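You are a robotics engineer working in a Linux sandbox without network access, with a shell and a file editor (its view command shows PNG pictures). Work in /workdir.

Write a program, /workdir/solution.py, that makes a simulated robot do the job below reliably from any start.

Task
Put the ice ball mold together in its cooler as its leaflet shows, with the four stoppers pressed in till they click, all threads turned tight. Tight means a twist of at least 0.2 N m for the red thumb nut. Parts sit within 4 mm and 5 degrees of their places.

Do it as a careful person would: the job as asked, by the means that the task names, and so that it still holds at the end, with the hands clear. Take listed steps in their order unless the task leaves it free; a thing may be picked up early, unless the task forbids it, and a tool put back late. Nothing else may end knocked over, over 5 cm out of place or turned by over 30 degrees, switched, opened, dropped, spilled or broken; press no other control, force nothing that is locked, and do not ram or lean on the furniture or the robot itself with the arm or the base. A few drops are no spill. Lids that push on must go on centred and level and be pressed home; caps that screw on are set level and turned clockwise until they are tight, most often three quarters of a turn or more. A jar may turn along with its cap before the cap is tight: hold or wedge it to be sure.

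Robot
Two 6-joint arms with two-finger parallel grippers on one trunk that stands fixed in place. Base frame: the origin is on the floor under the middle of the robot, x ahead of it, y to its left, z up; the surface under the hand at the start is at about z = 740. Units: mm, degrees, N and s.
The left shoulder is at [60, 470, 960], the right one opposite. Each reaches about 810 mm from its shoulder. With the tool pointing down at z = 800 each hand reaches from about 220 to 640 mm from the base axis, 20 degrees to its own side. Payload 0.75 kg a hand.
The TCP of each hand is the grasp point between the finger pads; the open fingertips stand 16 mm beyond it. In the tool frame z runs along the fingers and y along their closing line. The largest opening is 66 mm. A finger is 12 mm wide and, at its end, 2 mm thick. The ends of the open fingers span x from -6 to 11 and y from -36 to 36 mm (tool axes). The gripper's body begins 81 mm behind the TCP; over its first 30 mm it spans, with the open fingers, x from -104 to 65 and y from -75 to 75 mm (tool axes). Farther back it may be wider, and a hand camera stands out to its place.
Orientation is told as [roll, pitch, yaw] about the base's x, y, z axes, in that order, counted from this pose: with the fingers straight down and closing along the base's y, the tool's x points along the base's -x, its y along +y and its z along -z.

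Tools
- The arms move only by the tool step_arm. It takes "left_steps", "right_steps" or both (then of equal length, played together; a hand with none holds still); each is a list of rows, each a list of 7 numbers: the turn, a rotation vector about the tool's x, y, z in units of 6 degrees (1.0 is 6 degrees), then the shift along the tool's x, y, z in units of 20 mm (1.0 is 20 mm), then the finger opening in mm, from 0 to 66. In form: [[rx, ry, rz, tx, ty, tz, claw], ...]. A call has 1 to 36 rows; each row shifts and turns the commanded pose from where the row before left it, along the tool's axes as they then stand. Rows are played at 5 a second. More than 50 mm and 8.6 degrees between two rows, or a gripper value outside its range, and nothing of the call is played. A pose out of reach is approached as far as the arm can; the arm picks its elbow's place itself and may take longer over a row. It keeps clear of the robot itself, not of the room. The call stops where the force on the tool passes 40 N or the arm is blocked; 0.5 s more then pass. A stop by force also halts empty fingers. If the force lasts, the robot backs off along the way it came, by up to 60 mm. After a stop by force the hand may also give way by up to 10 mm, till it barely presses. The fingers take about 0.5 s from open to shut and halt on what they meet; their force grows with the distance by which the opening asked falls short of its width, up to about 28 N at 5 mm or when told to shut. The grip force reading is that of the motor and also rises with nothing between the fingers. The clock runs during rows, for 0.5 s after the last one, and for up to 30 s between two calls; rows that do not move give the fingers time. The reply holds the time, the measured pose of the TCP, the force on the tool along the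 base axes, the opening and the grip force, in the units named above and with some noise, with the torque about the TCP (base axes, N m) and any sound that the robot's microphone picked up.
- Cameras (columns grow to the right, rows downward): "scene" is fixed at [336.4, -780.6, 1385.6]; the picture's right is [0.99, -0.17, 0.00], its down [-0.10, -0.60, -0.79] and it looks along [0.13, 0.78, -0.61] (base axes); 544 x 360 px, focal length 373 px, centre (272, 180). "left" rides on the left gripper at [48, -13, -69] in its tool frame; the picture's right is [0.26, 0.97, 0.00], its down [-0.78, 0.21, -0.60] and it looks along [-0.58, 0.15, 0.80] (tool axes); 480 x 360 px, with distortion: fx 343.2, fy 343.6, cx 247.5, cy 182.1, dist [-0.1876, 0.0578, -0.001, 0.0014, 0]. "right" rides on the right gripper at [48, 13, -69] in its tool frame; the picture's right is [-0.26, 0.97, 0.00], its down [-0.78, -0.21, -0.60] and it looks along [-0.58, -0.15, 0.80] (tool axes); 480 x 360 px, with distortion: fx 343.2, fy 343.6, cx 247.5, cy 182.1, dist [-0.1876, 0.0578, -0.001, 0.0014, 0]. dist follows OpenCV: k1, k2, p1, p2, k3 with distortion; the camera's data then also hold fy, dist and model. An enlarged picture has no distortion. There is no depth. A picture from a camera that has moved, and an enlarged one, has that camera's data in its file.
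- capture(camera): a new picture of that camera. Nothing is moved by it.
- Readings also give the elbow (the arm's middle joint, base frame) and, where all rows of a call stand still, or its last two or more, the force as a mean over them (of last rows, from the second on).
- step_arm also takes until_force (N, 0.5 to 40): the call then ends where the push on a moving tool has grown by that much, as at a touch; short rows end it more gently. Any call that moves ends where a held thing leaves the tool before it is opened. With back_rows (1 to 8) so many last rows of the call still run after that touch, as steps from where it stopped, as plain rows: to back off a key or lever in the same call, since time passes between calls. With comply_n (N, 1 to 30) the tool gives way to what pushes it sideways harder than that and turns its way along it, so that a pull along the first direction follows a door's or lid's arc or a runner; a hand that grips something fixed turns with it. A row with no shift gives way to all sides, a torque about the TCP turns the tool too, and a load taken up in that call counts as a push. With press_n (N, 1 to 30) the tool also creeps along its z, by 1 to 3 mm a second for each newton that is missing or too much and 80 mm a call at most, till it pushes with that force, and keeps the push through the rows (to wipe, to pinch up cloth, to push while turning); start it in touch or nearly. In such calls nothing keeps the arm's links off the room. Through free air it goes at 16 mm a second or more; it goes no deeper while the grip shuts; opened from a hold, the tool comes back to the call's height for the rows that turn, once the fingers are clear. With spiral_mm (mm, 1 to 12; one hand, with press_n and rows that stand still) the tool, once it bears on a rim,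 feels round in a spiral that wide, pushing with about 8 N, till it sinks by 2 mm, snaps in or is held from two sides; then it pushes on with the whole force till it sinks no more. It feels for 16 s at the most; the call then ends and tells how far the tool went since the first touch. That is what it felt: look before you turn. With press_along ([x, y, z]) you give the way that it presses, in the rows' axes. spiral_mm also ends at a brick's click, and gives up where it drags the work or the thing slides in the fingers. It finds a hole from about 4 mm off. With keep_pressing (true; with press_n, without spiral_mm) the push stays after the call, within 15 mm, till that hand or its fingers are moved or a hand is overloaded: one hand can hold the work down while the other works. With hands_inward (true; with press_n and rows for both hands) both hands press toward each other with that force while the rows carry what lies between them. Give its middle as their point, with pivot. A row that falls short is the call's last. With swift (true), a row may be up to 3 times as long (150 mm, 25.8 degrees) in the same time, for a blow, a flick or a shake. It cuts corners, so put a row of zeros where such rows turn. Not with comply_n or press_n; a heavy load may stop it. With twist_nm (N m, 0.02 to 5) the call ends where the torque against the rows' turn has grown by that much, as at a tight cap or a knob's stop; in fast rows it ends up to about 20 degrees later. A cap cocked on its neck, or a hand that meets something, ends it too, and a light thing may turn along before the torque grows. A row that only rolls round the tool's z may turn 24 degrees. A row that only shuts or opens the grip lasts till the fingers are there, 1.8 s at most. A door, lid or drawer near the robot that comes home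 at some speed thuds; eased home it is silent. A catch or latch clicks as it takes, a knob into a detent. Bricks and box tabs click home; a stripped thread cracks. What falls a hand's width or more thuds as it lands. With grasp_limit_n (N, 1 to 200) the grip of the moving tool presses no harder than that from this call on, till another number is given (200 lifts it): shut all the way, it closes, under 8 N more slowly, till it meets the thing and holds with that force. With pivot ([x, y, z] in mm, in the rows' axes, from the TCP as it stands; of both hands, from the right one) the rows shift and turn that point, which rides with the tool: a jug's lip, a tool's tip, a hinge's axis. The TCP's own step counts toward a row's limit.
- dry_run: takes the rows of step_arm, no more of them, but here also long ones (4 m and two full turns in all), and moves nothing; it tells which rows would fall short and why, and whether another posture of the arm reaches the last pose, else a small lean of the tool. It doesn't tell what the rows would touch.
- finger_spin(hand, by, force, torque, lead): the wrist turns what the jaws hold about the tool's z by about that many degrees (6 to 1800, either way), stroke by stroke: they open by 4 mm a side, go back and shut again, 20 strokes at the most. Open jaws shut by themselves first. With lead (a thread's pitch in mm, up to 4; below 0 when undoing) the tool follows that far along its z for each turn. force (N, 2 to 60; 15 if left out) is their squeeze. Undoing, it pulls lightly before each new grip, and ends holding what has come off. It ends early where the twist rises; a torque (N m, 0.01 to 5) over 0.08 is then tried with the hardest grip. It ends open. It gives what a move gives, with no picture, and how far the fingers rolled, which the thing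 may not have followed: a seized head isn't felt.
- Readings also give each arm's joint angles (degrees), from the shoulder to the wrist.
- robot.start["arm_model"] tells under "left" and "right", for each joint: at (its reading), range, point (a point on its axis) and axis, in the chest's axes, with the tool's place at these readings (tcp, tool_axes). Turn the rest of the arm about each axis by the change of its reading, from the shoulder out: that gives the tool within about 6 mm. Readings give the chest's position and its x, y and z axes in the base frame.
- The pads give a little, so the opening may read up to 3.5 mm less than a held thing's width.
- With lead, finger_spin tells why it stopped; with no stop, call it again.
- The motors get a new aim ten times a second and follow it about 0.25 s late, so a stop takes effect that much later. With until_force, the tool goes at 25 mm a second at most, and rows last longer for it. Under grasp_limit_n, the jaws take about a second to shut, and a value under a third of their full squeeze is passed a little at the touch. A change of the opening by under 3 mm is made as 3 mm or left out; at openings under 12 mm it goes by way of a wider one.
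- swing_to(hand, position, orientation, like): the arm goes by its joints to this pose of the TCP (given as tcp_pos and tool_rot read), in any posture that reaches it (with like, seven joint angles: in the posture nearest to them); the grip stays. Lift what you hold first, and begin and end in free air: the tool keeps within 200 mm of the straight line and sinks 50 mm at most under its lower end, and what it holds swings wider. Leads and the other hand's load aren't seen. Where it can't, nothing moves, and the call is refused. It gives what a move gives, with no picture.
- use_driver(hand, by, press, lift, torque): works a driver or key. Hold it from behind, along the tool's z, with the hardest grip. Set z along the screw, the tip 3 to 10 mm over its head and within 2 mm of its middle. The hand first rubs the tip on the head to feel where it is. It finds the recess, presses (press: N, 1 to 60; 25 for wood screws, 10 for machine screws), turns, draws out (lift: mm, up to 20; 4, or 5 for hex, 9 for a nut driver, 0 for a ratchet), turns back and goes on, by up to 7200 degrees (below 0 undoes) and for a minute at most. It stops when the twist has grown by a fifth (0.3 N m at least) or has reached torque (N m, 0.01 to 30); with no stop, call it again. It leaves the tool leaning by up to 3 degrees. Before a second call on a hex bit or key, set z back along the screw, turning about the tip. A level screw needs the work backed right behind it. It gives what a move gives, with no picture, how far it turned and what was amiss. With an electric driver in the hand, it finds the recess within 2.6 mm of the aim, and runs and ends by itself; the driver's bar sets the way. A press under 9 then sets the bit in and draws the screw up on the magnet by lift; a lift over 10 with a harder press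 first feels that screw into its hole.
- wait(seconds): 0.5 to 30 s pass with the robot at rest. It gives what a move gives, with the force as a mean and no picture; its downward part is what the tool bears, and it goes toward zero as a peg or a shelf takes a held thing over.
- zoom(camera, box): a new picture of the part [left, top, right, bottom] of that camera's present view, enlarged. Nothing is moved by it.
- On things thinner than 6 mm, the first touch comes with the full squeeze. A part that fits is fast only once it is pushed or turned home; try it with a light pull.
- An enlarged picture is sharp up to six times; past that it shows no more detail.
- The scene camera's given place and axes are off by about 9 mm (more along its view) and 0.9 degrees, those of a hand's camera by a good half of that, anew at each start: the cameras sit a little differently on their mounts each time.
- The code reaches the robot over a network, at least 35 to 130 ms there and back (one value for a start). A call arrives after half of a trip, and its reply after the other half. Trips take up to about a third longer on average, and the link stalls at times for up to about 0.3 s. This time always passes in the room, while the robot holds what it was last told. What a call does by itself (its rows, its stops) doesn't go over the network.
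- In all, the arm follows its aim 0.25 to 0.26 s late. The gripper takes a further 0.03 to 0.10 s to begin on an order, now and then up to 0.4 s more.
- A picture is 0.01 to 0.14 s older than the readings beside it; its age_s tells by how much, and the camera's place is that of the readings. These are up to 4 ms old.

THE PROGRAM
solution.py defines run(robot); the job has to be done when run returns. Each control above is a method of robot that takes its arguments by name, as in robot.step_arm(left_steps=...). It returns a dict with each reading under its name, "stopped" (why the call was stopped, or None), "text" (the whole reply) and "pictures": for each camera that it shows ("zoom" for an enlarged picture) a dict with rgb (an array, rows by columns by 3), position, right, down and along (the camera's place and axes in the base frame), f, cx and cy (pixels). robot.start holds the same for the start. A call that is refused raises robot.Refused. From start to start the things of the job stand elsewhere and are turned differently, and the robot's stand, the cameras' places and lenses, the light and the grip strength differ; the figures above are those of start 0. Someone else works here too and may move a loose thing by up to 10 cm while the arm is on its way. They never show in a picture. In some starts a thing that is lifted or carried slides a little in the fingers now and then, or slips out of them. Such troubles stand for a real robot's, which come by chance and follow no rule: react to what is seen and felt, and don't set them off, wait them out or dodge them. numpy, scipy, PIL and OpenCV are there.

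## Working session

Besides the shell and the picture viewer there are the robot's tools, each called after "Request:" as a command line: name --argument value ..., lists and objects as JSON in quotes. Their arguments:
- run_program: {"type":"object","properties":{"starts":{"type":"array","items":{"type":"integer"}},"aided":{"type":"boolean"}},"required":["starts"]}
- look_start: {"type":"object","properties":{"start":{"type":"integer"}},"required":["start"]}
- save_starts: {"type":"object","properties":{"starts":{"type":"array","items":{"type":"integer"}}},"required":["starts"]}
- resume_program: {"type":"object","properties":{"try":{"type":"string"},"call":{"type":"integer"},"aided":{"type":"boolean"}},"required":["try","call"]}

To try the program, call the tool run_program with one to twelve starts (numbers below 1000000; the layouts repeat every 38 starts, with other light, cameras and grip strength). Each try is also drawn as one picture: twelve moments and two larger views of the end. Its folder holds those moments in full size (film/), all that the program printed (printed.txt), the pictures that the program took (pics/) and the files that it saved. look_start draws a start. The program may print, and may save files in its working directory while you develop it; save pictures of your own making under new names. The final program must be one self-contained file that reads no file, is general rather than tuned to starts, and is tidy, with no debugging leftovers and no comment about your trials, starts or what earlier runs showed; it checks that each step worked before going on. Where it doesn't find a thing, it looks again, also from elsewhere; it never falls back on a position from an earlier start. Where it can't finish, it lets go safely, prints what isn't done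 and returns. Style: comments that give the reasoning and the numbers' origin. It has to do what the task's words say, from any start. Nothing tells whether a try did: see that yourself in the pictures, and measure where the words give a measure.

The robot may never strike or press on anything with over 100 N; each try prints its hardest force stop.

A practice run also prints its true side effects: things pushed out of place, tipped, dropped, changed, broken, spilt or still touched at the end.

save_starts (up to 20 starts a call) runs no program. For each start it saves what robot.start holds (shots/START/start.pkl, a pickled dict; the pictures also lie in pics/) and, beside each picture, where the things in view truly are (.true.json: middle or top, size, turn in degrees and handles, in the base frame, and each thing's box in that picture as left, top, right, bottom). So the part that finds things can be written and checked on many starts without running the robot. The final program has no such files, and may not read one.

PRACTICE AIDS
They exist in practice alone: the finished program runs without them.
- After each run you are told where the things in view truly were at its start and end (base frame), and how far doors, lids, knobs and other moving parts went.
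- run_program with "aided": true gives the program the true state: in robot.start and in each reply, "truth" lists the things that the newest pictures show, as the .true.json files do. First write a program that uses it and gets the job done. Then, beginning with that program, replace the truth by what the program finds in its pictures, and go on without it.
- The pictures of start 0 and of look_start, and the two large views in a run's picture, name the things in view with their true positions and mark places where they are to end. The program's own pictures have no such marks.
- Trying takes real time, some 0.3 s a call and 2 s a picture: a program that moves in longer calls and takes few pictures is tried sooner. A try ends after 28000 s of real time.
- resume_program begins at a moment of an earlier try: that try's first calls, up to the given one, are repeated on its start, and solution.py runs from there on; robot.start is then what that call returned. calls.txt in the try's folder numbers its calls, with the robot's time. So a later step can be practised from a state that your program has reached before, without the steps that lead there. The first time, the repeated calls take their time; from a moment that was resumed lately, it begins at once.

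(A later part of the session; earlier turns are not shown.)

View /workdir/dev/v/a.png

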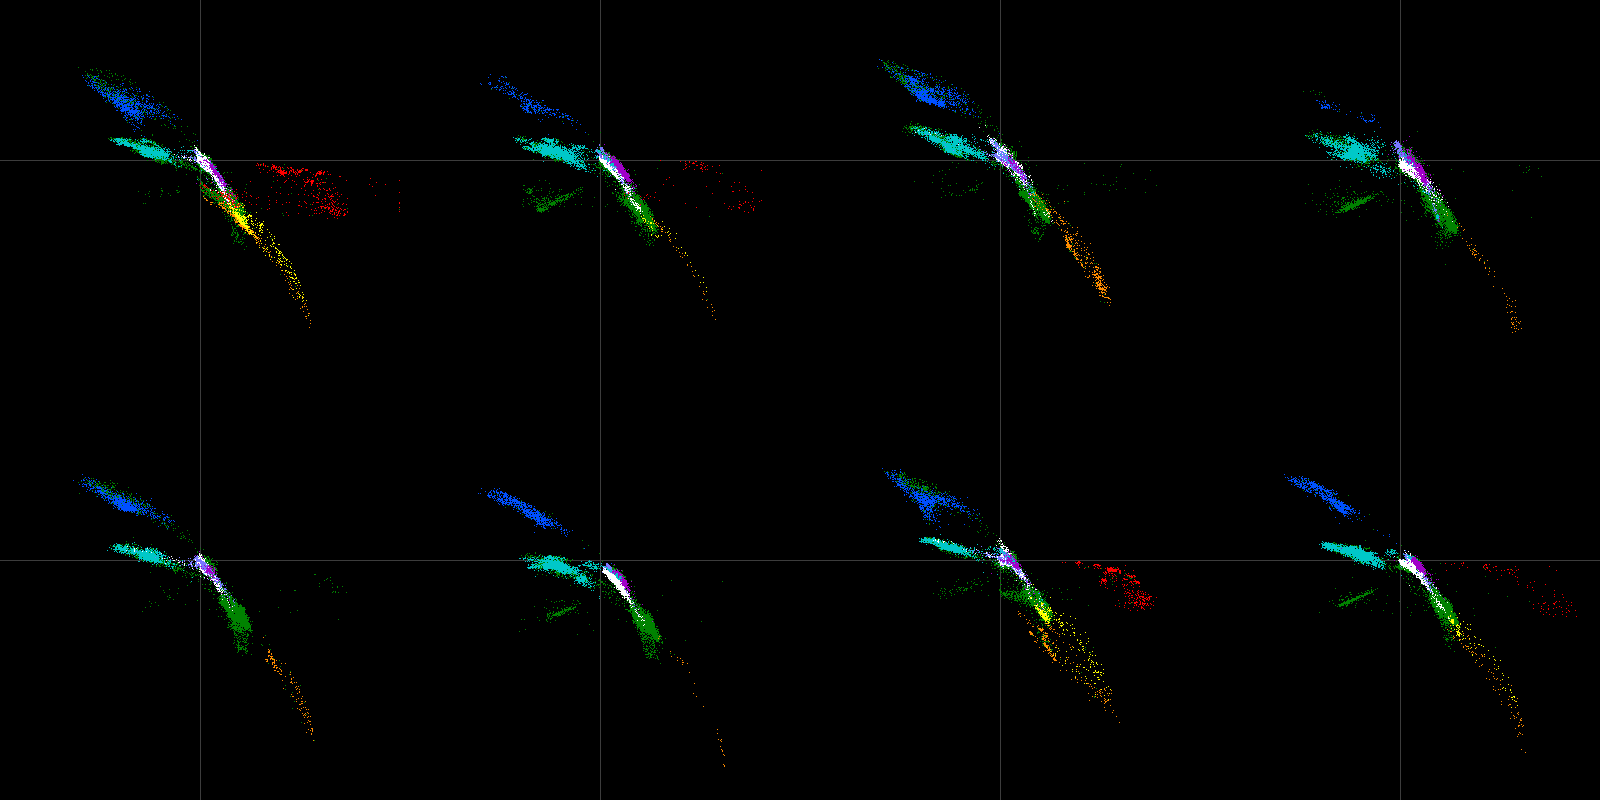

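```bash
cd /workdir; ls; ls dev dev/src
```

```text
dev
pics
runs
shots
solution.py
start0
dev:
D.json
ba0.pkl
ba1.pkl
ba34.pkl
ba8.pkl
base0.py
cams0.pkl
cams1.pkl
cams34.pkl
cams8.pkl
dims.py
e1.py
e2.py
e3.py
e4.py
e5.py
e6.py
e7.py
e8.py
e9.py
exp_common.py
fing.pkl
fit0.py
kin.pkl
lib0.py
lib1.py
src
util.py
v

dev/src:
10_geom.py
20_kin.py
30_shape.py
```

```bash
cd /workdir/dev; cat src/10_geom.py src/20_kin.py src/30_shape.py
```

```text
import cv2
import numpy as np
from scipy.spatial.transform import Rotation

# ----------------------------------------------------------------------------
# Poses. All are 4x4 matrices; lengths are in mm and angles in degrees.
# ----------------------------------------------------------------------------

RAD = np.pi / 180
UP = np.array([0.0, 0.0, 1.0])
norm = np.linalg.norm


def pose(position=(0, 0, 0), rotvec=(0, 0, 0)):
    T = np.eye(4)
    T[:3, :3] = cv2.Rodrigues(np.asarray(rotvec, float) * RAD)[0]
    T[:3, 3] = position
    return T


def frame(x, y, z, origin=(0, 0, 0)):
    T = np.eye(4)
    T[:3] = np.column_stack([x, y, z, origin])
    return T


def rot_x(angle):
    return pose(rotvec=(angle, 0, 0))


def rot_y(angle):
    return pose(rotvec=(0, angle, 0))


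def rot_z(angle):
    return pose(rotvec=(0, 0, angle))


def inv(T):
    out = np.eye(4)
    out[:3, :3] = T[:3, :3].T
    out[:3, 3] = -T[:3, :3].T @ T[:3, 3]
    return out


def apply(T, points):
    return np.asarray(points, float) @ T[:3, :3].T + T[:3, 3]


def rotvec_of(T):
    return Rotation.from_matrix(T[:3, :3]).as_rotvec() / RAD


def nudged(T, step):
    """T shifted by step[:3] and turned about its own origin by step[3:], in outer axes."""
    out = pose(rotvec=step[3:]) @ T
    out[:3, 3] = T[:3, 3] + step[:3]
    return out


def difference(A, B):
    """The step for which nudged(B, step) is A."""
    return np.concatenate([A[:3, 3] - B[:3, 3], rotvec_of(A @ inv(B))])


def raised(T, height):
    return pose((0, 0, height)) @ T


def unit(v):
    return v / np.maximum(norm(v, axis=-1, keepdims=True), 1e-9)


def wrap(angle, period=360.0):
    return (angle + period / 2) % period - period / 2


def heading(v):
    return np.arctan2(v[1], v[0]) / RAD


def lean_of(T):
    """The angle between a pose's z axis and the vertical."""
    return np.arccos(np.clip(T[2, 2], -1, 1)) / RAD


# ----------------------------------------------------------------------------
# The arm. Lengths and ranges are those of robot.start["arm_model"]; the left
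# arm's waist and roll joints count the other way round.
# ----------------------------------------------------------------------------

SIDE = {"left": 1, "right": -1}
SHOULDER = {hand: np.array([60.0, 470.0 * s, 960.0]) for hand, s in SIDE.items()}
UPPER_ARM, ELBOW_CRANK, FOREARM, WRIST_TO_TCP = 305.85, 11.23, 300.0, 199.8
JOINT_LOW = np.array([-175.0, -104.0, 2.0, -175.0, -105.0, -175.0])
JOINT_HIGH = np.array([175.0, 70.0, 178.0, 175.0, 126.0, 175.0])
JOINT_AXIS = (2, 1, 1, 0, 1, 0)
FINGERS_DOWN = rot_y(180)
LINKS = (np.eye(4), rot_y(ELBOW_CRANK - 90), pose((UPPER_ARM, 0, 0), (0, -ELBOW_CRANK, 0)),
         pose((FOREARM, 0, 0)), np.eye(4), np.eye(4))
FLANGE = pose((WRIST_TO_TCP, 0, 0), (0, 90, 0))


def forward(hand, q):
    """The tool's pose and its Jacobian (mm and degrees for each degree of a joint)."""
    T = pose(SHOULDER[hand])
    axes, points = np.zeros((6, 3)), np.zeros((6, 3))
    for j, (link, axis) in enumerate(zip(LINKS, JOINT_AXIS)):
        T = T @ link @ pose(rotvec=np.eye(3)[axis] * q[j])
        axes[j], points[j] = T[:3, axis], T[:3, 3]
    T = T @ FLANGE
    return T, np.vstack([np.cross(axes, T[:3, 3] - points).T * RAD, axes.T])


def wrist_of(hand, T):
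    """From the shoulder to the point where the three wrist axes meet."""
    return T[:3, 3] - WRIST_TO_TCP * T[:3, 2] - SHOULDER[hand]


def inverse(hand, T):
    """Joint angles with the elbow up and the wrist bent down; a stretched arm if too far."""
    w = wrist_of(hand, T)
    d = min(norm(w), UPPER_ARM + FOREARM - 1e-6)
    bend = np.arccos((d * d - UPPER_ARM ** 2 - FOREARM ** 2) / (2 * UPPER_ARM * FOREARM))
    rise = np.arctan2(w[2], norm(w[:2])) + np.arcsin(FOREARM * np.sin(bend) / d)
    q = [heading(w), 90 - rise / RAD - ELBOW_CRANK, bend / RAD + ELBOW_CRANK]
    W = inv(rot_z(q[0]) @ rot_y(q[1] + q[2] - 90)) @ T @ inv(FLANGE)
    return np.array(q + [np.arctan2(W[1, 0], -W[2, 0]) / RAD,
                         np.arccos(np.clip(W[0, 0], -1, 1)) / RAD,
                         np.arctan2(W[0, 1], W[0, 2]) / RAD])


def tool_pose(position, azimuth, lean=0.0, roll=0.0):
    """Fingers down, their tips leaning toward the azimuth, then rolled about their own axis."""
    return pose(position) @ rot_z(azimuth) @ rot_y(-lean) @ FINGERS_DOWN @ rot_z(roll)


def bearing(hand, position):
    return heading(np.asarray(position)[:2] - SHOULDER[hand][:2])


# ----------------------------------------------------------------------------
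# Solid models. Every part is a few profiles swept round a circle or a
# rectangle, and is the same when mirrored in x or in y.
# ----------------------------------------------------------------------------


class Sweep:
    """A profile of (radius, height) corners, given anticlockwise round the material.

    With `longer` it is swept round a rectangle whose half sides are radius + longer and
    radius. The profile's two ends make no edges. A bore takes material away instead.
    """

    CELL, MARGIN = 0.25, 20.0

    def __init__(self, profile, longer=None, at=(0, 0), bore=False):
        self.profile = np.array(profile, float)
        self.longer, self.at, self.bore = longer, np.array(at, float), bore
        size = ((self.profile.max(0) + 2 * self.MARGIN) / self.CELL).astype(int)
        corners = np.round((self.profile + self.MARGIN) / self.CELL).astype(np.int32)
        corners[self.profile[:, 0] == 0, 0] = 0
        inside = cv2.fillPoly(np.zeros(size[::-1], np.uint8), [corners], 1)
        self.field = self.CELL * (cv2.distanceTransform(1 - inside, cv2.DIST_L2, 5)
                                  - cv2.distanceTransform(inside, cv2.DIST_L2, 5))

    def distance(self, points):
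        x, y = np.abs(points[..., 0]) - self.at[0], np.abs(points[..., 1]) - self.at[1]
        r = np.hypot(x, y) if self.longer is None else np.maximum(x - self.longer, y)
        if self.bore:
            return self.profile[1, 0] - r
        rows, cols = self.field.shape
        col = np.clip((r + self.MARGIN) / self.CELL + 0.5, 0, cols - 1)
        row = np.clip((points[..., 2] + self.MARGIN) / self.CELL + 0.5, 0, rows - 1)
        return self.field[row.astype(int), col.astype(int)]

    def outline(self, radius):
        """Points round the sweep at one radius, their outward directions and their spacing."""
        if self.longer is None:
            angle = np.arange(72) * 5 * RAD
            out = np.column_stack([np.cos(angle), np.sin(angle), 0 * angle])
            return radius * out, out, radius * 5 * RAD
        half = np.array([radius + self.longer, radius, 0])
        points, outs = [], []
        for out in np.array([(1, 0, 0), (0, 1, 0), (-1, 0, 0), (0, -1, 0)], float):
            along = np.cross(UP, out)
            n = int(max(abs(along @ half) - 2.5, 0) / 1.5)
            points += [out * half + along * 1.5 * k for k in range(-n, n + 1)]
            outs += [out] * (2 * n + 1)
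        return np.array(points), np.array(outs), 1.5

    def edges(self):
        """Rows of point, direction, the normals of the two faces that meet there, and length."""
        def rows(point, direction, one, other, length):
            columns = np.broadcast_arrays(point, direction, one, other)
            return np.column_stack(list(columns) + [np.full(len(columns[0]), length)])

        found = []
        slope = unit(np.diff(self.profile, axis=0))
        for k, (radius, height) in enumerate(self.profile[1:-1]):
            points, out, spacing = self.outline(radius)
            one, other = (out * dz - UP * dr for dr, dz in slope[k:k + 2])
            found.append(rows(points + UP * height, np.cross(UP, out), one, other, spacing))
        sides = 72 if self.longer is None else 4
        angle = np.arange(sides) * 2 * np.pi / sides
        out = np.column_stack([np.cos(angle), np.sin(angle), 0 * angle])
        nxt = np.roll(out, -1, axis=0)
        corner = unit(out + nxt) if self.longer is None else out + nxt
        for a, b, (dr, dz) in zip(self.profile, self.profile[1:], slope):
            n = int(norm(b - a) / 1.5) if abs(dz) > 0.2 else 0
            for k in range(n):
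                radius, height = a + (b - a) * (k + 0.5) / n
                points = corner * (radius + np.array([self.longer or 0, 0, 0])) + UP * height
                found.append(rows(points, unit(corner * dr + UP * dz), out * dz - UP * dr,
                                  nxt * dz - UP * dr, norm(b - a) / n))
        found = np.vstack(found)
        places = sorted({(sx * self.at[0], sy * self.at[1]) for sx in (1, -1) for sy in (1, -1)})
        return np.vstack([found + np.r_[place, np.zeros(11)] for place in places])


class Shape:
    """A part's solid: its distance field, and its edges as a camera sees them."""

    def __init__(self, *sweeps):
        self.sweeps = sweeps
        edges = np.vstack([sweep.edges() for sweep in sweeps])
        self.point, self.direction, self.one, self.other = np.split(edges[:, :12], 4, axis=1)
        self.length = edges[:, 12]
        self.sharp = np.sum(self.one * self.other, axis=1) < 0.8
        self.height = self.point[:, 2].max()
        self.middle = UP * self.height / 2
        self.reach = norm(self.point - self.middle, axis=1).max()

    def distance(self, points):
        """Signed distance of points from the solid, true up to about 20 mm."""
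        d = np.full(points.shape[:-1], np.inf)
        for sweep in self.sweeps:
            d = (np.maximum if sweep.bore else np.minimum)(d, sweep.distance(points))
        return d

    def hides(self, points, eye, margin=0.0):
        """Which points have this solid between them and the eye."""
        ray = unit(eye - points)
        nearest = np.sum((self.middle - points) * ray, axis=1)
        miss = norm(points + ray * nearest[:, None] - self.middle, axis=1)
        near = np.flatnonzero((miss < self.reach + margin) & (nearest > -self.reach))
        hidden = np.zeros(len(points), bool)
        if len(near):
            steps = (np.maximum(nearest[near] - self.reach, 0)[:, None]
                     + np.arange(0, 2 * self.reach, 1.5))
            marched = points[near, None] + ray[near, None] * steps[..., None]
            hidden[near] = self.distance(marched).min(axis=1) < margin
        return hidden

    def facing(self, eye):
        """Edges that show from the eye unless something hides them, and which are outlines."""
        one = np.sum((eye - self.point) * self.one, axis=1) > 0
        other = np.sum((eye - self.point) * self.other, axis=1) > 0
        index = np.flatnonzero((one != other) | (one & other & self.sharp))
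        return index, (one != other)[index]
```

```bash
cd /workdir/dev; cat exp_common.py fit0.py dims.py
```

```text
import pickle, time
np.set_printoptions(precision=2, suppress=True, linewidth=200)
def read_pose(r,h):
    T=np.eye(4); T[:3,:3]=Rotation.from_euler('xyz',r[h+'_tool_rot'],degrees=True).as_matrix(); T=T@FINGERS_DOWN; T[:3,3]=r[h+'_tcp_pos']; return T
def read_q(r,h):
    q=np.delete(np.array(r[h+'_joint angles']),2); s=-SIDE[h]; return q*[s,1,1,s,1,s]
def cam_pose(p): 
    T=frame(p['right'],p['down'],p['along'],p['position']); T[:3,:3]=Rotation.from_matrix(T[:3,:3]).as_matrix(); return T
def mount0(h):
    s=SIDE[h]; a=unit(np.array([-0.5765,0.153*s,0.8026])); r=unit(np.array([0.2563*s,0.9666,0])); r=unit(r-a*(a@r)); return frame(r,np.cross(a,r),a,(48.4,-12.3*s,-70.05))
class A0:
    def __init__(s,robot,h):
        s.robot=robot; s.h=h; s.r=robot.start; s.cmd=read_pose(s.r,h); s.gap=66
    def path(s,poses,**kw):
        rows=[]
        for T in poses:
            d=difference(T,s.cmd); n=max(1,int(np.ceil(max(norm(d[:3])/40,norm(d[3:])/8)))); S=s.cmd
            for i in range(1,n+1):
                N=nudged(S,d*i/n); D=inv(s.cmd)@N; rows.append([*map(float,rotvec_of(D)/6),*map(float,D[:3,3]/20),s.gap]); s.cmd=N
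        rows+=[[0,0,0,0,0,0,s.gap]]*kw.pop('rest',2)
        for i in range(0,len(rows),36):
            s.r=s.robot.step_arm(**{s.h+'_steps':rows[i:i+36]},**kw)
            if s.r['stopped']: print('STOP',s.r['stopped']); break
        return s.r
    def go(s,T,**kw):
        a=inverse(s.h,s.cmd); b=inverse(s.h,T); n=int(np.ceil(np.abs(b-a).max()/6))+1
        return s.path([forward(s.h,a+(b-a)*i/n)[0] for i in range(1,n+1)],**kw)
from scipy.optimize import least_squares
class V0:
    def __init__(s,p,hand=None):
        s.rgb=p['rgb']; s.f=p['f']; s.c=np.array([p['cx'],p['cy']])-0.5; s.size=np.array(s.rgb.shape[1::-1])
        s.im=cv2.GaussianBlur(s.rgb.astype(np.float32),(0,0),0.7); s.ok=np.ones(s.rgb.shape[:2],np.uint8)
        if hand:
            for sy in (1,-1):
                P=np.array([(x,sy*y,z) for x,y,z in [(-6,33,16),(8,33,16),(-6,36,16),(8,36,16),(-26,33,-30),(26,33,-30),(-26,56,-30),(26,56,-30),(-30,33,-70),(-30,56,-70),(10,33,-70)]])
                u=s.project(apply(inv(mount0(hand)),P)); cv2.fillConvexPoly(s.ok,cv2.convexHull(u.astype(np.int32)),0)
            s.ok=cv2.erode(s.ok,np.ones((25,25),np.uint8))
    def project(s,X): return s.f*X[...,:2]/X[...,2:]+s.c
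    def inside(s,u):
        ok=((u>4)&(u<s.size-5)).all(1); i=np.where(ok[:,None],u,0).astype(int); return ok&(s.ok[i[:,1],i[:,0]]>0)
def samples(v,sh,T,others,spacing=2.5):
    eye=inv(T)[:3,3]; i,outl=sh.facing(eye)
    X=apply(T,sh.point[i]); k=X[:,2]>30; i,X,outl=i[k],X[k],outl[k]
    u=v.project(X); t=v.project(X+0.1*sh.direction[i]@T[:3,:3].T)-u
    L=norm(t,axis=1)*10*sh.length[i]; k=v.inside(u)&(np.diff(np.r_[0,np.cumsum(L)//spacing])>0)
    i,X,u,t,outl=i[k],X[k],u[k],unit(t[k]),outl[k]
    k=~sh.hides(sh.point[i]+0.5*unit(sh.one[i]+sh.other[i]),eye)
    for s2,T2 in others:
        I=inv(T2); k&=~s2.hides(apply(I,X),I[:3,3])
    return i[k],X[k],u[k],t[k],outl[k]
def cands(v,u,t,R):
    n=np.column_stack([t[:,1],-t[:,0]]); s=np.arange(-R-1,R+1.01,0.5)
    pr=0
    for a in (-1.5,0,1.5):
        m=(u[:,None]+a*t[:,None]+s[None,:,None]*n[:,None]).astype(np.float32)
        pr=pr+cv2.remap(v.im,m[...,0],m[...,1],cv2.INTER_CUBIC,borderMode=cv2.BORDER_REPLICATE)/3
    g=norm(pr[:,2:]-pr[:,:-2],axis=2); a,b,c=g[:,:-2],g[:,1:-1],g[:,2:]
    pk=(b>a)&(b>=c); d=s[2:-2]+0.25*(a-c)/np.minimum(a-2*b+c,-1e-6)
    w=pk*b*b/(b*b+25)*b/(g.max(1,keepdims=True)+1e-6)
    o=np.argsort(-w,1)[:,:4]; w=np.take_along_axis(w,o,1)
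    return n,np.where(w>0,np.take_along_axis(d,o,1),0),w
def jac(v,X,n,o):
    g=v.f/X[:,2:]*np.column_stack([n,-np.sum(n*X[:,:2],1)/X[:,2]])
    return np.hstack([g,np.cross(X-o,g)*RAD])
def em(J,d,w,sigmas,P=np.eye(6)*1e-4):
    x=np.zeros(6)
    for sg in sigmas:
        r=d-(J@x)[:,None]; e=w*np.exp(-r*r/2/sg**2); e/=e.sum(1,keepdims=True)+0.1
        W=e.sum(1); H=J.T@(J*W[:,None])/sg**2
        x=x+np.linalg.solve(H+P,J.T@(e*r).sum(1)/sg**2-P@x)
    return x,W,(e*r).sum(1)/(W+1e-9),H
def all_samples(v,C,things):
    I=inv(C); TT=[(sh,I@T) for _,sh,T in things]; out=[]
    for k,(sh,T) in enumerate(TT):
        if T[2,3]<40 or (np.abs(v.project(T[:3,3])-v.size/2)>v.size/2+v.f*sh.reach*1.5/T[2,3]).any(): continue
        s=samples(v,sh,T,[o for j,o in enumerate(TT) if j!=k and norm(o[1][:3,3]-T[:3,3])<sh.reach+o[0].reach+80])
        if len(s[0]): out.append((k,)+s)
    return out
def fitcam(v,C,things,Rs=(12,6,3,2)):
    for R in Rs:
        S=all_samples(v,C,things)
        if not S: return C,0,0,None
        X,u,t=(np.vstack([s[j] for s in S]) for j in (2,3,4)); outl=np.concatenate([s[5] for s in S])
        if R>4: X,u,t=X[outl],u[outl],t[outl]
        if len(X)<10: return C,0,0,None
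        n,d,w=cands(v,u,t,R); J=jac(v,X,n,0)
        x,W,r,H=em(J,d,w,np.geomspace(R/1.5,max(R/5,0.6),8),np.diag([1/100]*3+[1/4]*3))
        C=C@inv(nudged(np.eye(4),x))
    return C,W.mean(),np.sqrt((W*r*r).sum()/W.sum()),H
def draw(v,C,things,k=2):
    im=cv2.resize(v.rgb,None,fx=k,fy=k,interpolation=cv2.INTER_CUBIC)
    for s in all_samples(v,C,things):
        for u,o in zip(s[3],s[5]): cv2.circle(im,tuple(np.round((u+0.5)*k-0.5).astype(int)),0 if k<2 else 1,(0,255,0) if o else (255,0,255),-1)
    return im
def true_things(T,S):
    return [(t['name'].split()[-1],S[t['name'].split()[-1]],pose((*t['centre'][:2],t['foot_top_z'][0]),(0,0,t['yaw']))) for t in T if t['tilt']<3]
D0=dict(c_wall=50,c_lip=74.5,c_in=72,c_floor=8, p_in=68.5,p_floor=3,p_tw=6,p_tl=12,p_th=26,
 k_t=4,k_hole=18,k_p=34,k_post=7,k_ph=34,k_rod=60,
 l_t=6,l_hole=10,l_rod=4,l_tw=6,l_tl=12,
 h_top=96,h_kr=13,h_k0=106,h_sr=7,
 u_foot=17,u_f=4,u_sh=30,u_lip=25,u_in=22.5,
 d_z1=14,d_r2=26.5,d_r3=23,d_r4=18,d_top=33,d_neck=7.5,d_hole=4,
 n_r=12,n_hub=6,n_0=4,n_h=14,n_hole=3,
 s_stem=4,s_0=9,s_tip=3,w_r=9,w_h=9,w_in=4.5)
def shapes(D):
    from lib1 import Shape,Sweep
    class d: pass
    d.__dict__; [setattr(d,k,v) for k,v in D.items()]
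    def bore(r,t,at): return Sweep([(r+1,t),(r,t),(r,0),(r+1,0)],at=at,bore=True)
    return dict(
 cooler=lambda:Shape(Sweep([(0,0),(85,0),(85,d.c_wall),(d.c_lip,d.c_wall),(d.c_lip,56),(d.c_in,56),(d.c_in,d.c_floor),(0,d.c_floor)],0)),
 pan=lambda:Shape(Sweep([(0,0),(71,0),(71,30),(d.p_in,30),(d.p_in,d.p_floor),(0,d.p_floor)],0),Sweep([(0,3),(d.p_tw,3),(d.p_tw,d.p_th),(0,d.p_th)],d.p_tl)),
 carrier=lambda:Shape(Sweep([(0,0),(71,0),(71,d.k_t),(0,d.k_t)],0),bore(d.k_hole,d.k_t,(d.k_p,d.k_p)),Sweep([(0,4),(d.k_post,4),(d.k_post,d.k_ph),(0,d.k_ph)]),Sweep([(0,4),(3,4),(3,81),(2,82),(0,82)],at=(d.k_rod,0))),
 plate=lambda:Shape(Sweep([(0,0),(50,0),(50,d.l_t),(0,d.l_t)],20),bore(d.l_hole,d.l_t,(d.k_p,d.k_p)),bore(d.l_rod,d.l_t,(d.k_rod,0)),Sweep([(0,d.l_t),(d.l_tw,d.l_t),(d.l_tw,26),(0,26)],d.l_tl)),
 hood=lambda:Shape(Sweep([(0,0),(85,0),(85,d.h_top),(0,d.h_top)],0),Sweep([(0,d.h_top),(d.h_sr,d.h_top),(d.h_sr,d.h_k0-2),(d.h_kr,d.h_k0),(d.h_kr,118),(d.h_kr-2,120),(0,120)])),
 cup=lambda:Shape(Sweep([(0,0),(d.u_foot,0),(d.u_foot,d.u_f),(28,d.u_f),(28,d.u_sh),(d.u_lip,d.u_sh),(d.u_lip,36),(d.u_in,36),(20,26),(0,14)])),
 dome=lambda:Shape(Sweep([(0,0),(28,0),(28,d.d_z1),(d.d_r2,21),(d.d_r3,28),(d.d_r4,d.d_top),(d.d_neck,d.d_top),(d.d_neck,45),(d.d_hole,45),(d.d_hole,30)])),
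 nut=lambda:Shape(Sweep([(d.n_hole,0),(d.n_hub,0),(d.n_hub,d.n_0),(d.n_r,d.n_0),(d.n_r,d.n_h),(d.n_hole,d.n_h),(d.n_hole,0.1)])),
 stopper=lambda:Shape(Sweep([(0,0),(d.s_tip,0),(d.s_stem,2),(d.s_stem,d.s_0),(8,d.s_0),(8,22),(7,23),(0,23)])),
 socket=lambda:Shape(Sweep([(0,0),(d.w_r,0),(d.w_r,d.w_h),(d.w_in,d.w_h),(d.w_in,1)])))
```

```bash
cd /workdir/dev; cat D.json; echo; cat e1.py; cat e8.py; cat e7.py; cat e3.py; cat util.py; cat ../solution.py | tail -70
```

```text
{"c_wall": 47.92419677611159, "c_lip": 75.3213852342228, "c_in": 72.36067305122103, "c_floor": 10.575346261943663, "p_in": 69, "p_floor": 2, "p_tw": 5.647783257788803, "p_tl": 13.773278708351427, "p_th": 28.34859639232495, "k_t": 5.658109190916643, "k_hole": 18.60876416101814, "k_p": 34.05827277564951, "k_post": 6.626614393821676, "k_ph": 39.336484951246035, "k_rod": 61.129851624696926, "l_t": 4.990662138526394, "l_hole": 8.783052598605604, "l_rod": 3.708705432063706, "l_tw": 5.1011271151024955, "l_tl": 12.15964324003164, "h_top": 95.1815710874805, "h_kr": 15.66440376337589, "h_k0": 106.18602900071551, "h_sr": 8.583082287781826, "u_foot": 22.322947780269697, "u_f": 5.462634072990689, "u_sh": 29.361612391030402, "u_lip": 24.25192377410272, "u_in": 21.307781149468624, "d_z1": 18.56923999055861, "d_r2": 27.104718446602693, "d_r3": 23.842956026968018, "d_r4": 20.97938270934034, "d_top": 32.178177315371244, "d_neck": 8.127916261609753, "d_hole": 3.777740065141223, "n_r": 12.856585059223104, "n_hub": 7.914240504499789, "n_0": 6.023293434068131, "n_h": 15.280830873894459, "n_hole": 3.449732082519293, "s_stem": 5.0973804324385465, "s_0": 10.422952801474747, "s_tip": 3.0137, "w_r": 8.714778120312872, "w_h": 13.892227761929266, "w_in": 5.511365394778238}
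import sys
from lib1 import *; from dims import *; from util import *
S={k:f() for k,f in shapes(D0).items()}
s=int(sys.argv[1]); st,out,zs=pickle.load(open(f'../runs/007_start{s}/data.pkl','rb'))
th=true_things(st['truth'],S); res=[]; ims=[]
for k,(h,cmd,r,z) in enumerate(out):
    p=z['pictures']['zoom']; v=V0(p,h); C0=cam_pose(p)
    bx=[(np.array(t['box'],float),true_things([t],S)[0]) for t in z['truth'] if 'box' in t and t['tilt']<3]
    if k==0: print(z['truth'][0])
    # oriented edge search over camera turns
    g=[cv2.Sobel(v.im,-1,*a)/8 for a in ((1,0),(0,1))]; xx,yy,xy=(g[0]**2).sum(2),(g[1]**2).sum(2),(g[0]*g[1]).sum(2)
    A,B=[cv2.copyMakeBorder(cv2.GaussianBlur(m/(xx+yy+200)*v.ok,(0,0),2),50,50,50,50,0) for m in (xx-yy,2*xy)]
    best=(-1,)
    for rz in (-4,-2,0,2,4):
        C=C0@rot_z(rz); Sm=all_samples(v,C,th); u,t,o=(np.concatenate([s[j] for s in Sm]) for j in (3,4,5)); acc=np.zeros((91,91))
        for (x,y),(tx,ty) in zip(np.round(u[o]).astype(int),t[o]): acc+=A[y+5:y+96,x+5:x+96]*(ty*ty-tx*tx)-B[y+5:y+96,x+5:x+96]*2*tx*ty
        iy,ix=np.unravel_index(acc.argmax(),acc.shape)
        if acc.max()>best[0]: best=(acc.max(),C@pose(rotvec=((iy-45)/v.f/RAD/1.1,-(ix-45)/v.f/RAD/1.1,0)))
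    C,q,rms,H=fitcam(v,best[1],th,(12,8,5,3,2)); res.append((C,q,rms,H))
    if k%10==0: ims.append(draw(v,C,th,1)); print(k,h,round(q,2),round(rms,2),difference(C,C0))
sheet(ims,3,f'c{s}'); pickle.dump(res,open(f'cams{s}.pkl','wb'))
from lib1 import *
np.set_printoptions(precision=2,suppress=True,linewidth=220)
ALL=pickle.load(open('kin.pkl','rb'))
def fk(h,q,e):
    T=pose(SHOULDER[h]); Fs=[]
    for j in range(6):
        T=T@LINKS[j]@pose(e[j,:3],e[j,3:]); Fs.append(T); T=T@pose(rotvec=np.eye(3)[JOINT_AXIS[j]]*q[j])
    return T@FLANGE,Fs
def carry(F,p):
    R=F[:3,:3]; return np.block([[R,np.cross(R.T,p-F[:3,3]).T*RAD],[0*R,R]])
summary={}
for (s,h),R in ALL.items():
    for a,d in zip(R[:1]+R,R): d['sg']=np.sign(d['q']-a['q'])
    for mode in ('min','flex','links','play','gplay','harm'):
        sd=np.zeros((10,6))+1e-4; sd[0]=[5,5,5,1,1,2]; sd[6]=[9,9,9,1,1,.5]
        for j in range(1,6):
            if mode=='links': sd[j]=[1,1,1,.3,.3,.3]
            sd[j,3+JOINT_AXIS[j]]=3
        if mode!='min': sd[7]=[0.01,.3,.3,1,1,1]
        if mode in('play','gplay','harm'): sd[8]=0.5
        if mode=='harm': sd[9]=0.5
        x=np.zeros((10,6))
        for it in range(6):
            H=np.diag(1/sd.ravel()**2); g=-H@x.ravel(); es=[]; ch=[]
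            for d in R:
                f=[d['g'],{'play':d['sg'],'gplay':np.tanh(d['g']/0.03)}.get(mode,np.sin(d['q']*RAD)),np.cos(d['q']*RAD)]
                T,Fs=fk(h,d['q']+(x[7:]*f).sum(0),x); C=T@nudged(mount0(h),x[6]); p=C[:3,3]
                Js=[carry(F,p) for F in Fs]; Jq=np.column_stack([Js[j][:,3+JOINT_AXIS[j]] for j in range(6)]); T[:3,3]=p
                J=np.hstack(Js+[carry(T,p)]+[Jq*a for a in f]); r=difference(d['C'],C); A=carry(C,p)
                W=np.linalg.inv(A@np.linalg.inv(d['H'])@A.T*10+np.diag([.15]*3+[.04]*3)**2); c=r@W@r; ch.append(c); W/=1+c/20
                H+=J.T@W@J; g+=J.T@W@r
                lever=C[:3,2]*(C[2,3]-770)/max(-C[2,2],.6); es.append(r[:3]+np.cross(r[3:]*RAD,lever))
            x+=np.linalg.solve(H,g).reshape(-1,6)
        summary.setdefault(mode,[]).append(np.median(ch))
        if mode=='flex': print(s,h[0],'at object',1.48*np.median(np.abs(es),0),'flex',x[7,1:5],'base',x[0])
        if mode in('play','gplay'): summary.setdefault(mode+'x',[]).append(x[8])
for k,v in summary.items(): print(k,np.array(v) if k[-1]!='x' or k=='flex' else np.mean(v,0))
from lib1 import *; from util import *
groups=pickle.load(open('fing.pkl','rb')); N=18
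def pts(w,gap):
    P=[];T=[]; d=np.linspace(2,26,13)
    for sy,(xa,sa,xb,sb,t0,ts,zt,y0,ys) in zip((1,-1),w.reshape(2,-1)):
        P+=[np.c_[xa-sa*d,sy*(gap/2+y0+ys*d),zt-d], np.c_[xb+sb*d,sy*(gap/2+t0+ts*d),zt-d], np.c_[np.linspace(xa+1.5,xb-1.5,8),np.full(8,sy*(gap/2+y0)),np.full(8,zt)]]
        T+=[np.tile((-sa,sy*ys,-1),(13,1)),np.tile((sb,sy*ts,-1),(13,1)),np.tile((1,0,0),(8,1))]
    return np.vstack(P),np.vstack(T)
def Mof(x,k): return pose(x[N+7*k+1:N+7*k+4],x[N+7*k+4:N+7*k+7])@rot_z(x[N+7*k])@groups[k][2]
w0=np.tile([-3,0.3,8,0.3,2,0.3,16,0,0],2); x=np.r_[w0,np.zeros(7*len(groups))]
for k,g in enumerate(groups): x[N+7*k]=-rotvec_of(g[2]@inv(mount0(g[1])))[2]
for R in (25,20,14,10,6,4,3,2):
    obs=[]
    for k,(s,h,M,vs) in enumerate(groups):
        for v,gap in vs:
            P,T=pts(x[:N],gap); I=inv(Mof(x,k)); u=v.project(apply(I,P)); t=unit(v.project(apply(I,P+0.1*T))-u); n,d,w=cands(v,u,t,R)
            obs.append((k,v,gap,n,u+n*d[:,:1],w[:,0]*v.inside(u)))
    def res(x): return np.concatenate([w*((v.project(apply(inv(Mof(x,k)),pts(x[:N],gap)[0]))-tg)*n).sum(1) for k,v,gap,n,tg,w in obs]+[(x[N:].reshape(-1,7)*[0.3,1,1,1,6,6,30]).ravel(),(x[:N]-w0)*0.05])
    f=least_squares(res,x,loss='soft_l1',f_scale=0.5); x=f.x
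print(x[:N].reshape(2,-1),np.median(np.abs(f.fun))); print(x[N:].reshape(-1,7)[:,1:6])
for k,(s,h,M,vs) in enumerate(groups): print(s,h,difference(Mof(x,k),mount0(h)))
print(f.fun[:68].round(1))
import sys
from lib1 import *
np.set_printoptions(precision=2,suppress=True,linewidth=220)
def grav(h,q):
    # rough gravity torque per joint
    T=pose(SHOULDER[h]); fr=[]
    for j,(l,a) in enumerate(zip(LINKS,JOINT_AXIS)):
        T=T@l@pose(rotvec=np.eye(3)[a]*q[j]); fr.append(T)
    ms=[(1,0.793,(206,0,15)),(2,0.322,(106,0,0)),(3,0.415,(-49,0,0)),(4,0.115,(47,0,10)),(5,0.6,(112,0,22))]
    return np.array([sum(m*9.81e-3*np.cross(apply(fr[k],c)-fr[j][:3,3],-UP)@fr[j][:3,JOINT_AXIS[j]] for k,m,c in ms if k>=j) for j in range(6)])
def load(s,h):
    st,out,zs=pickle.load(open(f'../runs/007_start{s}/data.pkl','rb')); res,_=pickle.load(open(f'ba{s}.pkl','rb')); R=[]
    for (hh,cmd,r,z),(C,qq,rms,H) in zip(out,res):
        if hh!=h or qq<0.65: continue
        q=inverse(h,cam_pose(z['pictures']['zoom'])@inv(mount0(h))); q=(q+read_q(r,h))/2
        R.append(dict(q=q,qc=inverse(h,cmd),C=C,H=H,g=grav(h,q),r=r))
    return R
if __name__=='__main__':
  ALL={}
  for s in (1,34,0,8):
    for h in SIDE:
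        R=ALL[s,h]=load(s,h)
        def resid(x,mode):
            o=[]
            for d in R:
                q=d['q']+x[:6]
                if mode>=1: q=q+x[12:18]*d['g']
                if mode>=2: q=q+x[18:24]*np.tanh(d['g']/0.05)
                o.append(difference(d['C'],forward(h,q)[0]@nudged(mount0(h),x[6:12]))*[1,1,1,5,5,5])
            return np.r_[np.ravel(o),x*0.1]
        for mode in (0,1,2):
            f=least_squares(resid,np.zeros(24),args=(mode,),loss='soft_l1')
            e=f.fun[:-24].reshape(-1,6)/[1,1,1,5,5,5]
            print(s,h,len(R),mode,'res',1.48*np.median(np.abs(e),0),'off',f.x[:6],'mnt',f.x[6:12],f.x[13:18] if mode else '',f.x[21:24] if mode>1 else '')
  pickle.dump(ALL,open('kin.pkl','wb'))
import cv2, numpy as np
def sheet(ims, cols, name='a'):
    H=max(i.shape[0] for i in ims); W=max(i.shape[1] for i in ims)
    ims=[cv2.copyMakeBorder(i,0,H-i.shape[0],0,W-i.shape[1],0) for i in ims]
    while len(ims)%cols: ims.append(np.zeros_like(ims[0]))
    cv2.imwrite(f'/workdir/dev/v/{name}.png',np.vstack([np.hstack(ims[i:i+cols]) for i in range(0,len(ims),cols)])[:,:,::-1])
                         np.arctan2(W[0, 1], W[0, 2]) / RAD])


def tool_pose(position, azimuth, lean=0.0, roll=0.0):
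    """Fingers down, their tips leaning toward the azimuth, then rolled about their own axis."""
    return pose(position) @ rot_z(azimuth) @ rot_y(-lean) @ FINGERS_DOWN @ rot_z(roll)


def bearing(hand, position):
    return heading(np.asarray(position)[:2] - SHOULDER[hand][:2])


import pickle, time
np.set_printoptions(precision=2, suppress=True, linewidth=200)
def read_pose(r,h):
    T=np.eye(4); T[:3,:3]=Rotation.from_euler('xyz',r[h+'_tool_rot'],degrees=True).as_matrix(); T=T@FINGERS_DOWN; T[:3,3]=r[h+'_tcp_pos']; return T
def read_q(r,h):
    q=np.delete(np.array(r[h+'_joint angles']),2); s=-SIDE[h]; return q*[s,1,1,s,1,s]
def cam_pose(p): 
    T=frame(p['right'],p['down'],p['along'],p['position']); T[:3,:3]=Rotation.from_matrix(T[:3,:3]).as_matrix(); return T
def mount0(h):
    s=SIDE[h]; a=unit(np.array([-0.5765,0.153*s,0.8026])); r=unit(np.array([0.2563*s,0.9666,0])); r=unit(r-a*(a@r)); return frame(r,np.cross(a,r),a,(48.4,-12.3*s,-70.05))
class A0:
    def __init__(s,robot,h):
        s.robot=robot; s.h=h; s.r=robot.start; s.cmd=read_pose(s.r,h); s.gap=66
    def path(s,poses,**kw):
        rows=[]
        for T in poses:
            d=difference(T,s.cmd); n=max(1,int(np.ceil(max(norm(d[:3])/40,norm(d[3:])/8)))); S=s.cmd
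            for i in range(1,n+1):
                N=nudged(S,d*i/n); D=inv(s.cmd)@N; rows.append([*map(float,rotvec_of(D)/6),*map(float,D[:3,3]/20),s.gap]); s.cmd=N
        rows+=[[0,0,0,0,0,0,s.gap]]*kw.pop('rest',2)
        for i in range(0,len(rows),36):
            s.r=s.robot.step_arm(**{s.h+'_steps':rows[i:i+36]},**kw)
            if s.r['stopped']: print('STOP',s.r['stopped']); break
        return s.r
    def go(s,T,**kw):
        a=inverse(s.h,s.cmd); b=inverse(s.h,T); n=int(np.ceil(np.abs(b-a).max()/6))+1
        return s.path([forward(s.h,a+(b-a)*i/n)[0] for i in range(1,n+1)],**kw)
def run(robot):
    T=robot.start['truth']; rng=np.random.default_rng(1); out=[]
    arms={h:A0(robot,h) for h in SIDE}
    def park(h): arms[h].go(tool_pose((330,SIDE[h]*480,1080),0))
    park('right')
    for h in SIDE:
        a=arms[h]
        names=('cooler','dome','cup') if h=='left' else ('cooler','pan','carrier','plate')
        k=0
        while k<60:
            nm=names[rng.integers(len(names))]
            c=[t for t in T if t['name'].endswith(nm)]; c=np.array(c[rng.integers(len(c))]['centre'])
            if k%6==0: roll=rng.uniform(-170,170)
            R=tool_pose((0,0,0),bearing(h,c)+rng.uniform(-50,50),rng.uniform(-25,45),roll+rng.uniform(-20,20))
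            C=R@mount0(h)
            P=R.copy(); P[:3,3]=c-C[:3,3]-rng.uniform(230,380)*unit(C[:3,2]-0.2*C[:3,1])
            q=inverse(h,P)
            pts=apply(P,[(0,0,16),(-110,0,-80),(65,0,-60),(0,100,-81),(0,-100,-81)])
            if norm(wrist_of(h,P))>598 or (q<JOINT_LOW+5).any() or (q>JOINT_HIGH-5).any() or abs(q[3])>70 or q[4]<20 or pts[:,2].min()<(860 if h=='left' else 905) or pts[:,0].max()>600: 
                if rng.random()<0.02: roll=rng.uniform(-170,170)
                continue
            r=a.go(P,rest=4)
            z=robot.zoom(camera=h,box=[0,0,480,360])
            out.append((h,a.cmd,r,z)); k+=1
        park(h)
    sc=robot.start['pictures']['scene']; zs=[]
    for t in T+[{'centre':np.array([t for t in T if 'dome' in t['name']][-1]['centre'])+[80,20,-20],'size':[70],'name':'nuts'}]:
        x=apply(inv(cam_pose(sc)),t['centre']); u,v=sc['f']*x[:2]/x[2]+[sc['cx'],sc['cy']]
        hh=max(30,sc['f']*max(t['size'])*0.7/x[2]); hw=hh*544/360; u=np.clip(u,hw,544-hw); v=np.clip(v,hh,360-hh)
        zs.append((t['name'],robot.zoom(camera='scene',box=[float(u-hw),float(v-hh),float(u+hw),float(v+hh)])))
    pickle.dump((robot.start,out,zs),open('data.pkl','wb'))
```

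View /workdir/start0/pics/000_scene.png

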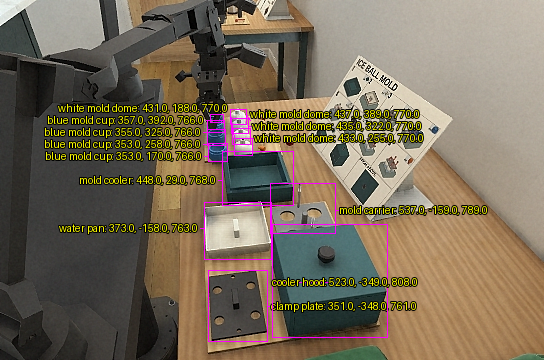

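```bash
cd /workdir; ls dev/v pics runs; ls shots/1 shots/1/pics
```

```text
dev/v:
a.png
b.png
c0.png
c1.png
c34.png
c8.png
sheet0.png
sheet1.png
sheet2.png
sheet3.png

pics:

runs:
002_start1
004_start10
005_start1
006_start0
006_start22
007_start0
007_start1
007_start34
007_start8
shots/1:
pics
start.pkl

shots/1/pics:
000_left.json
000_left.png
000_left.true.json
000_right.json
000_right.png
000_right.true.json
000_scene.json
000_scene.png
000_scene.true.json
```

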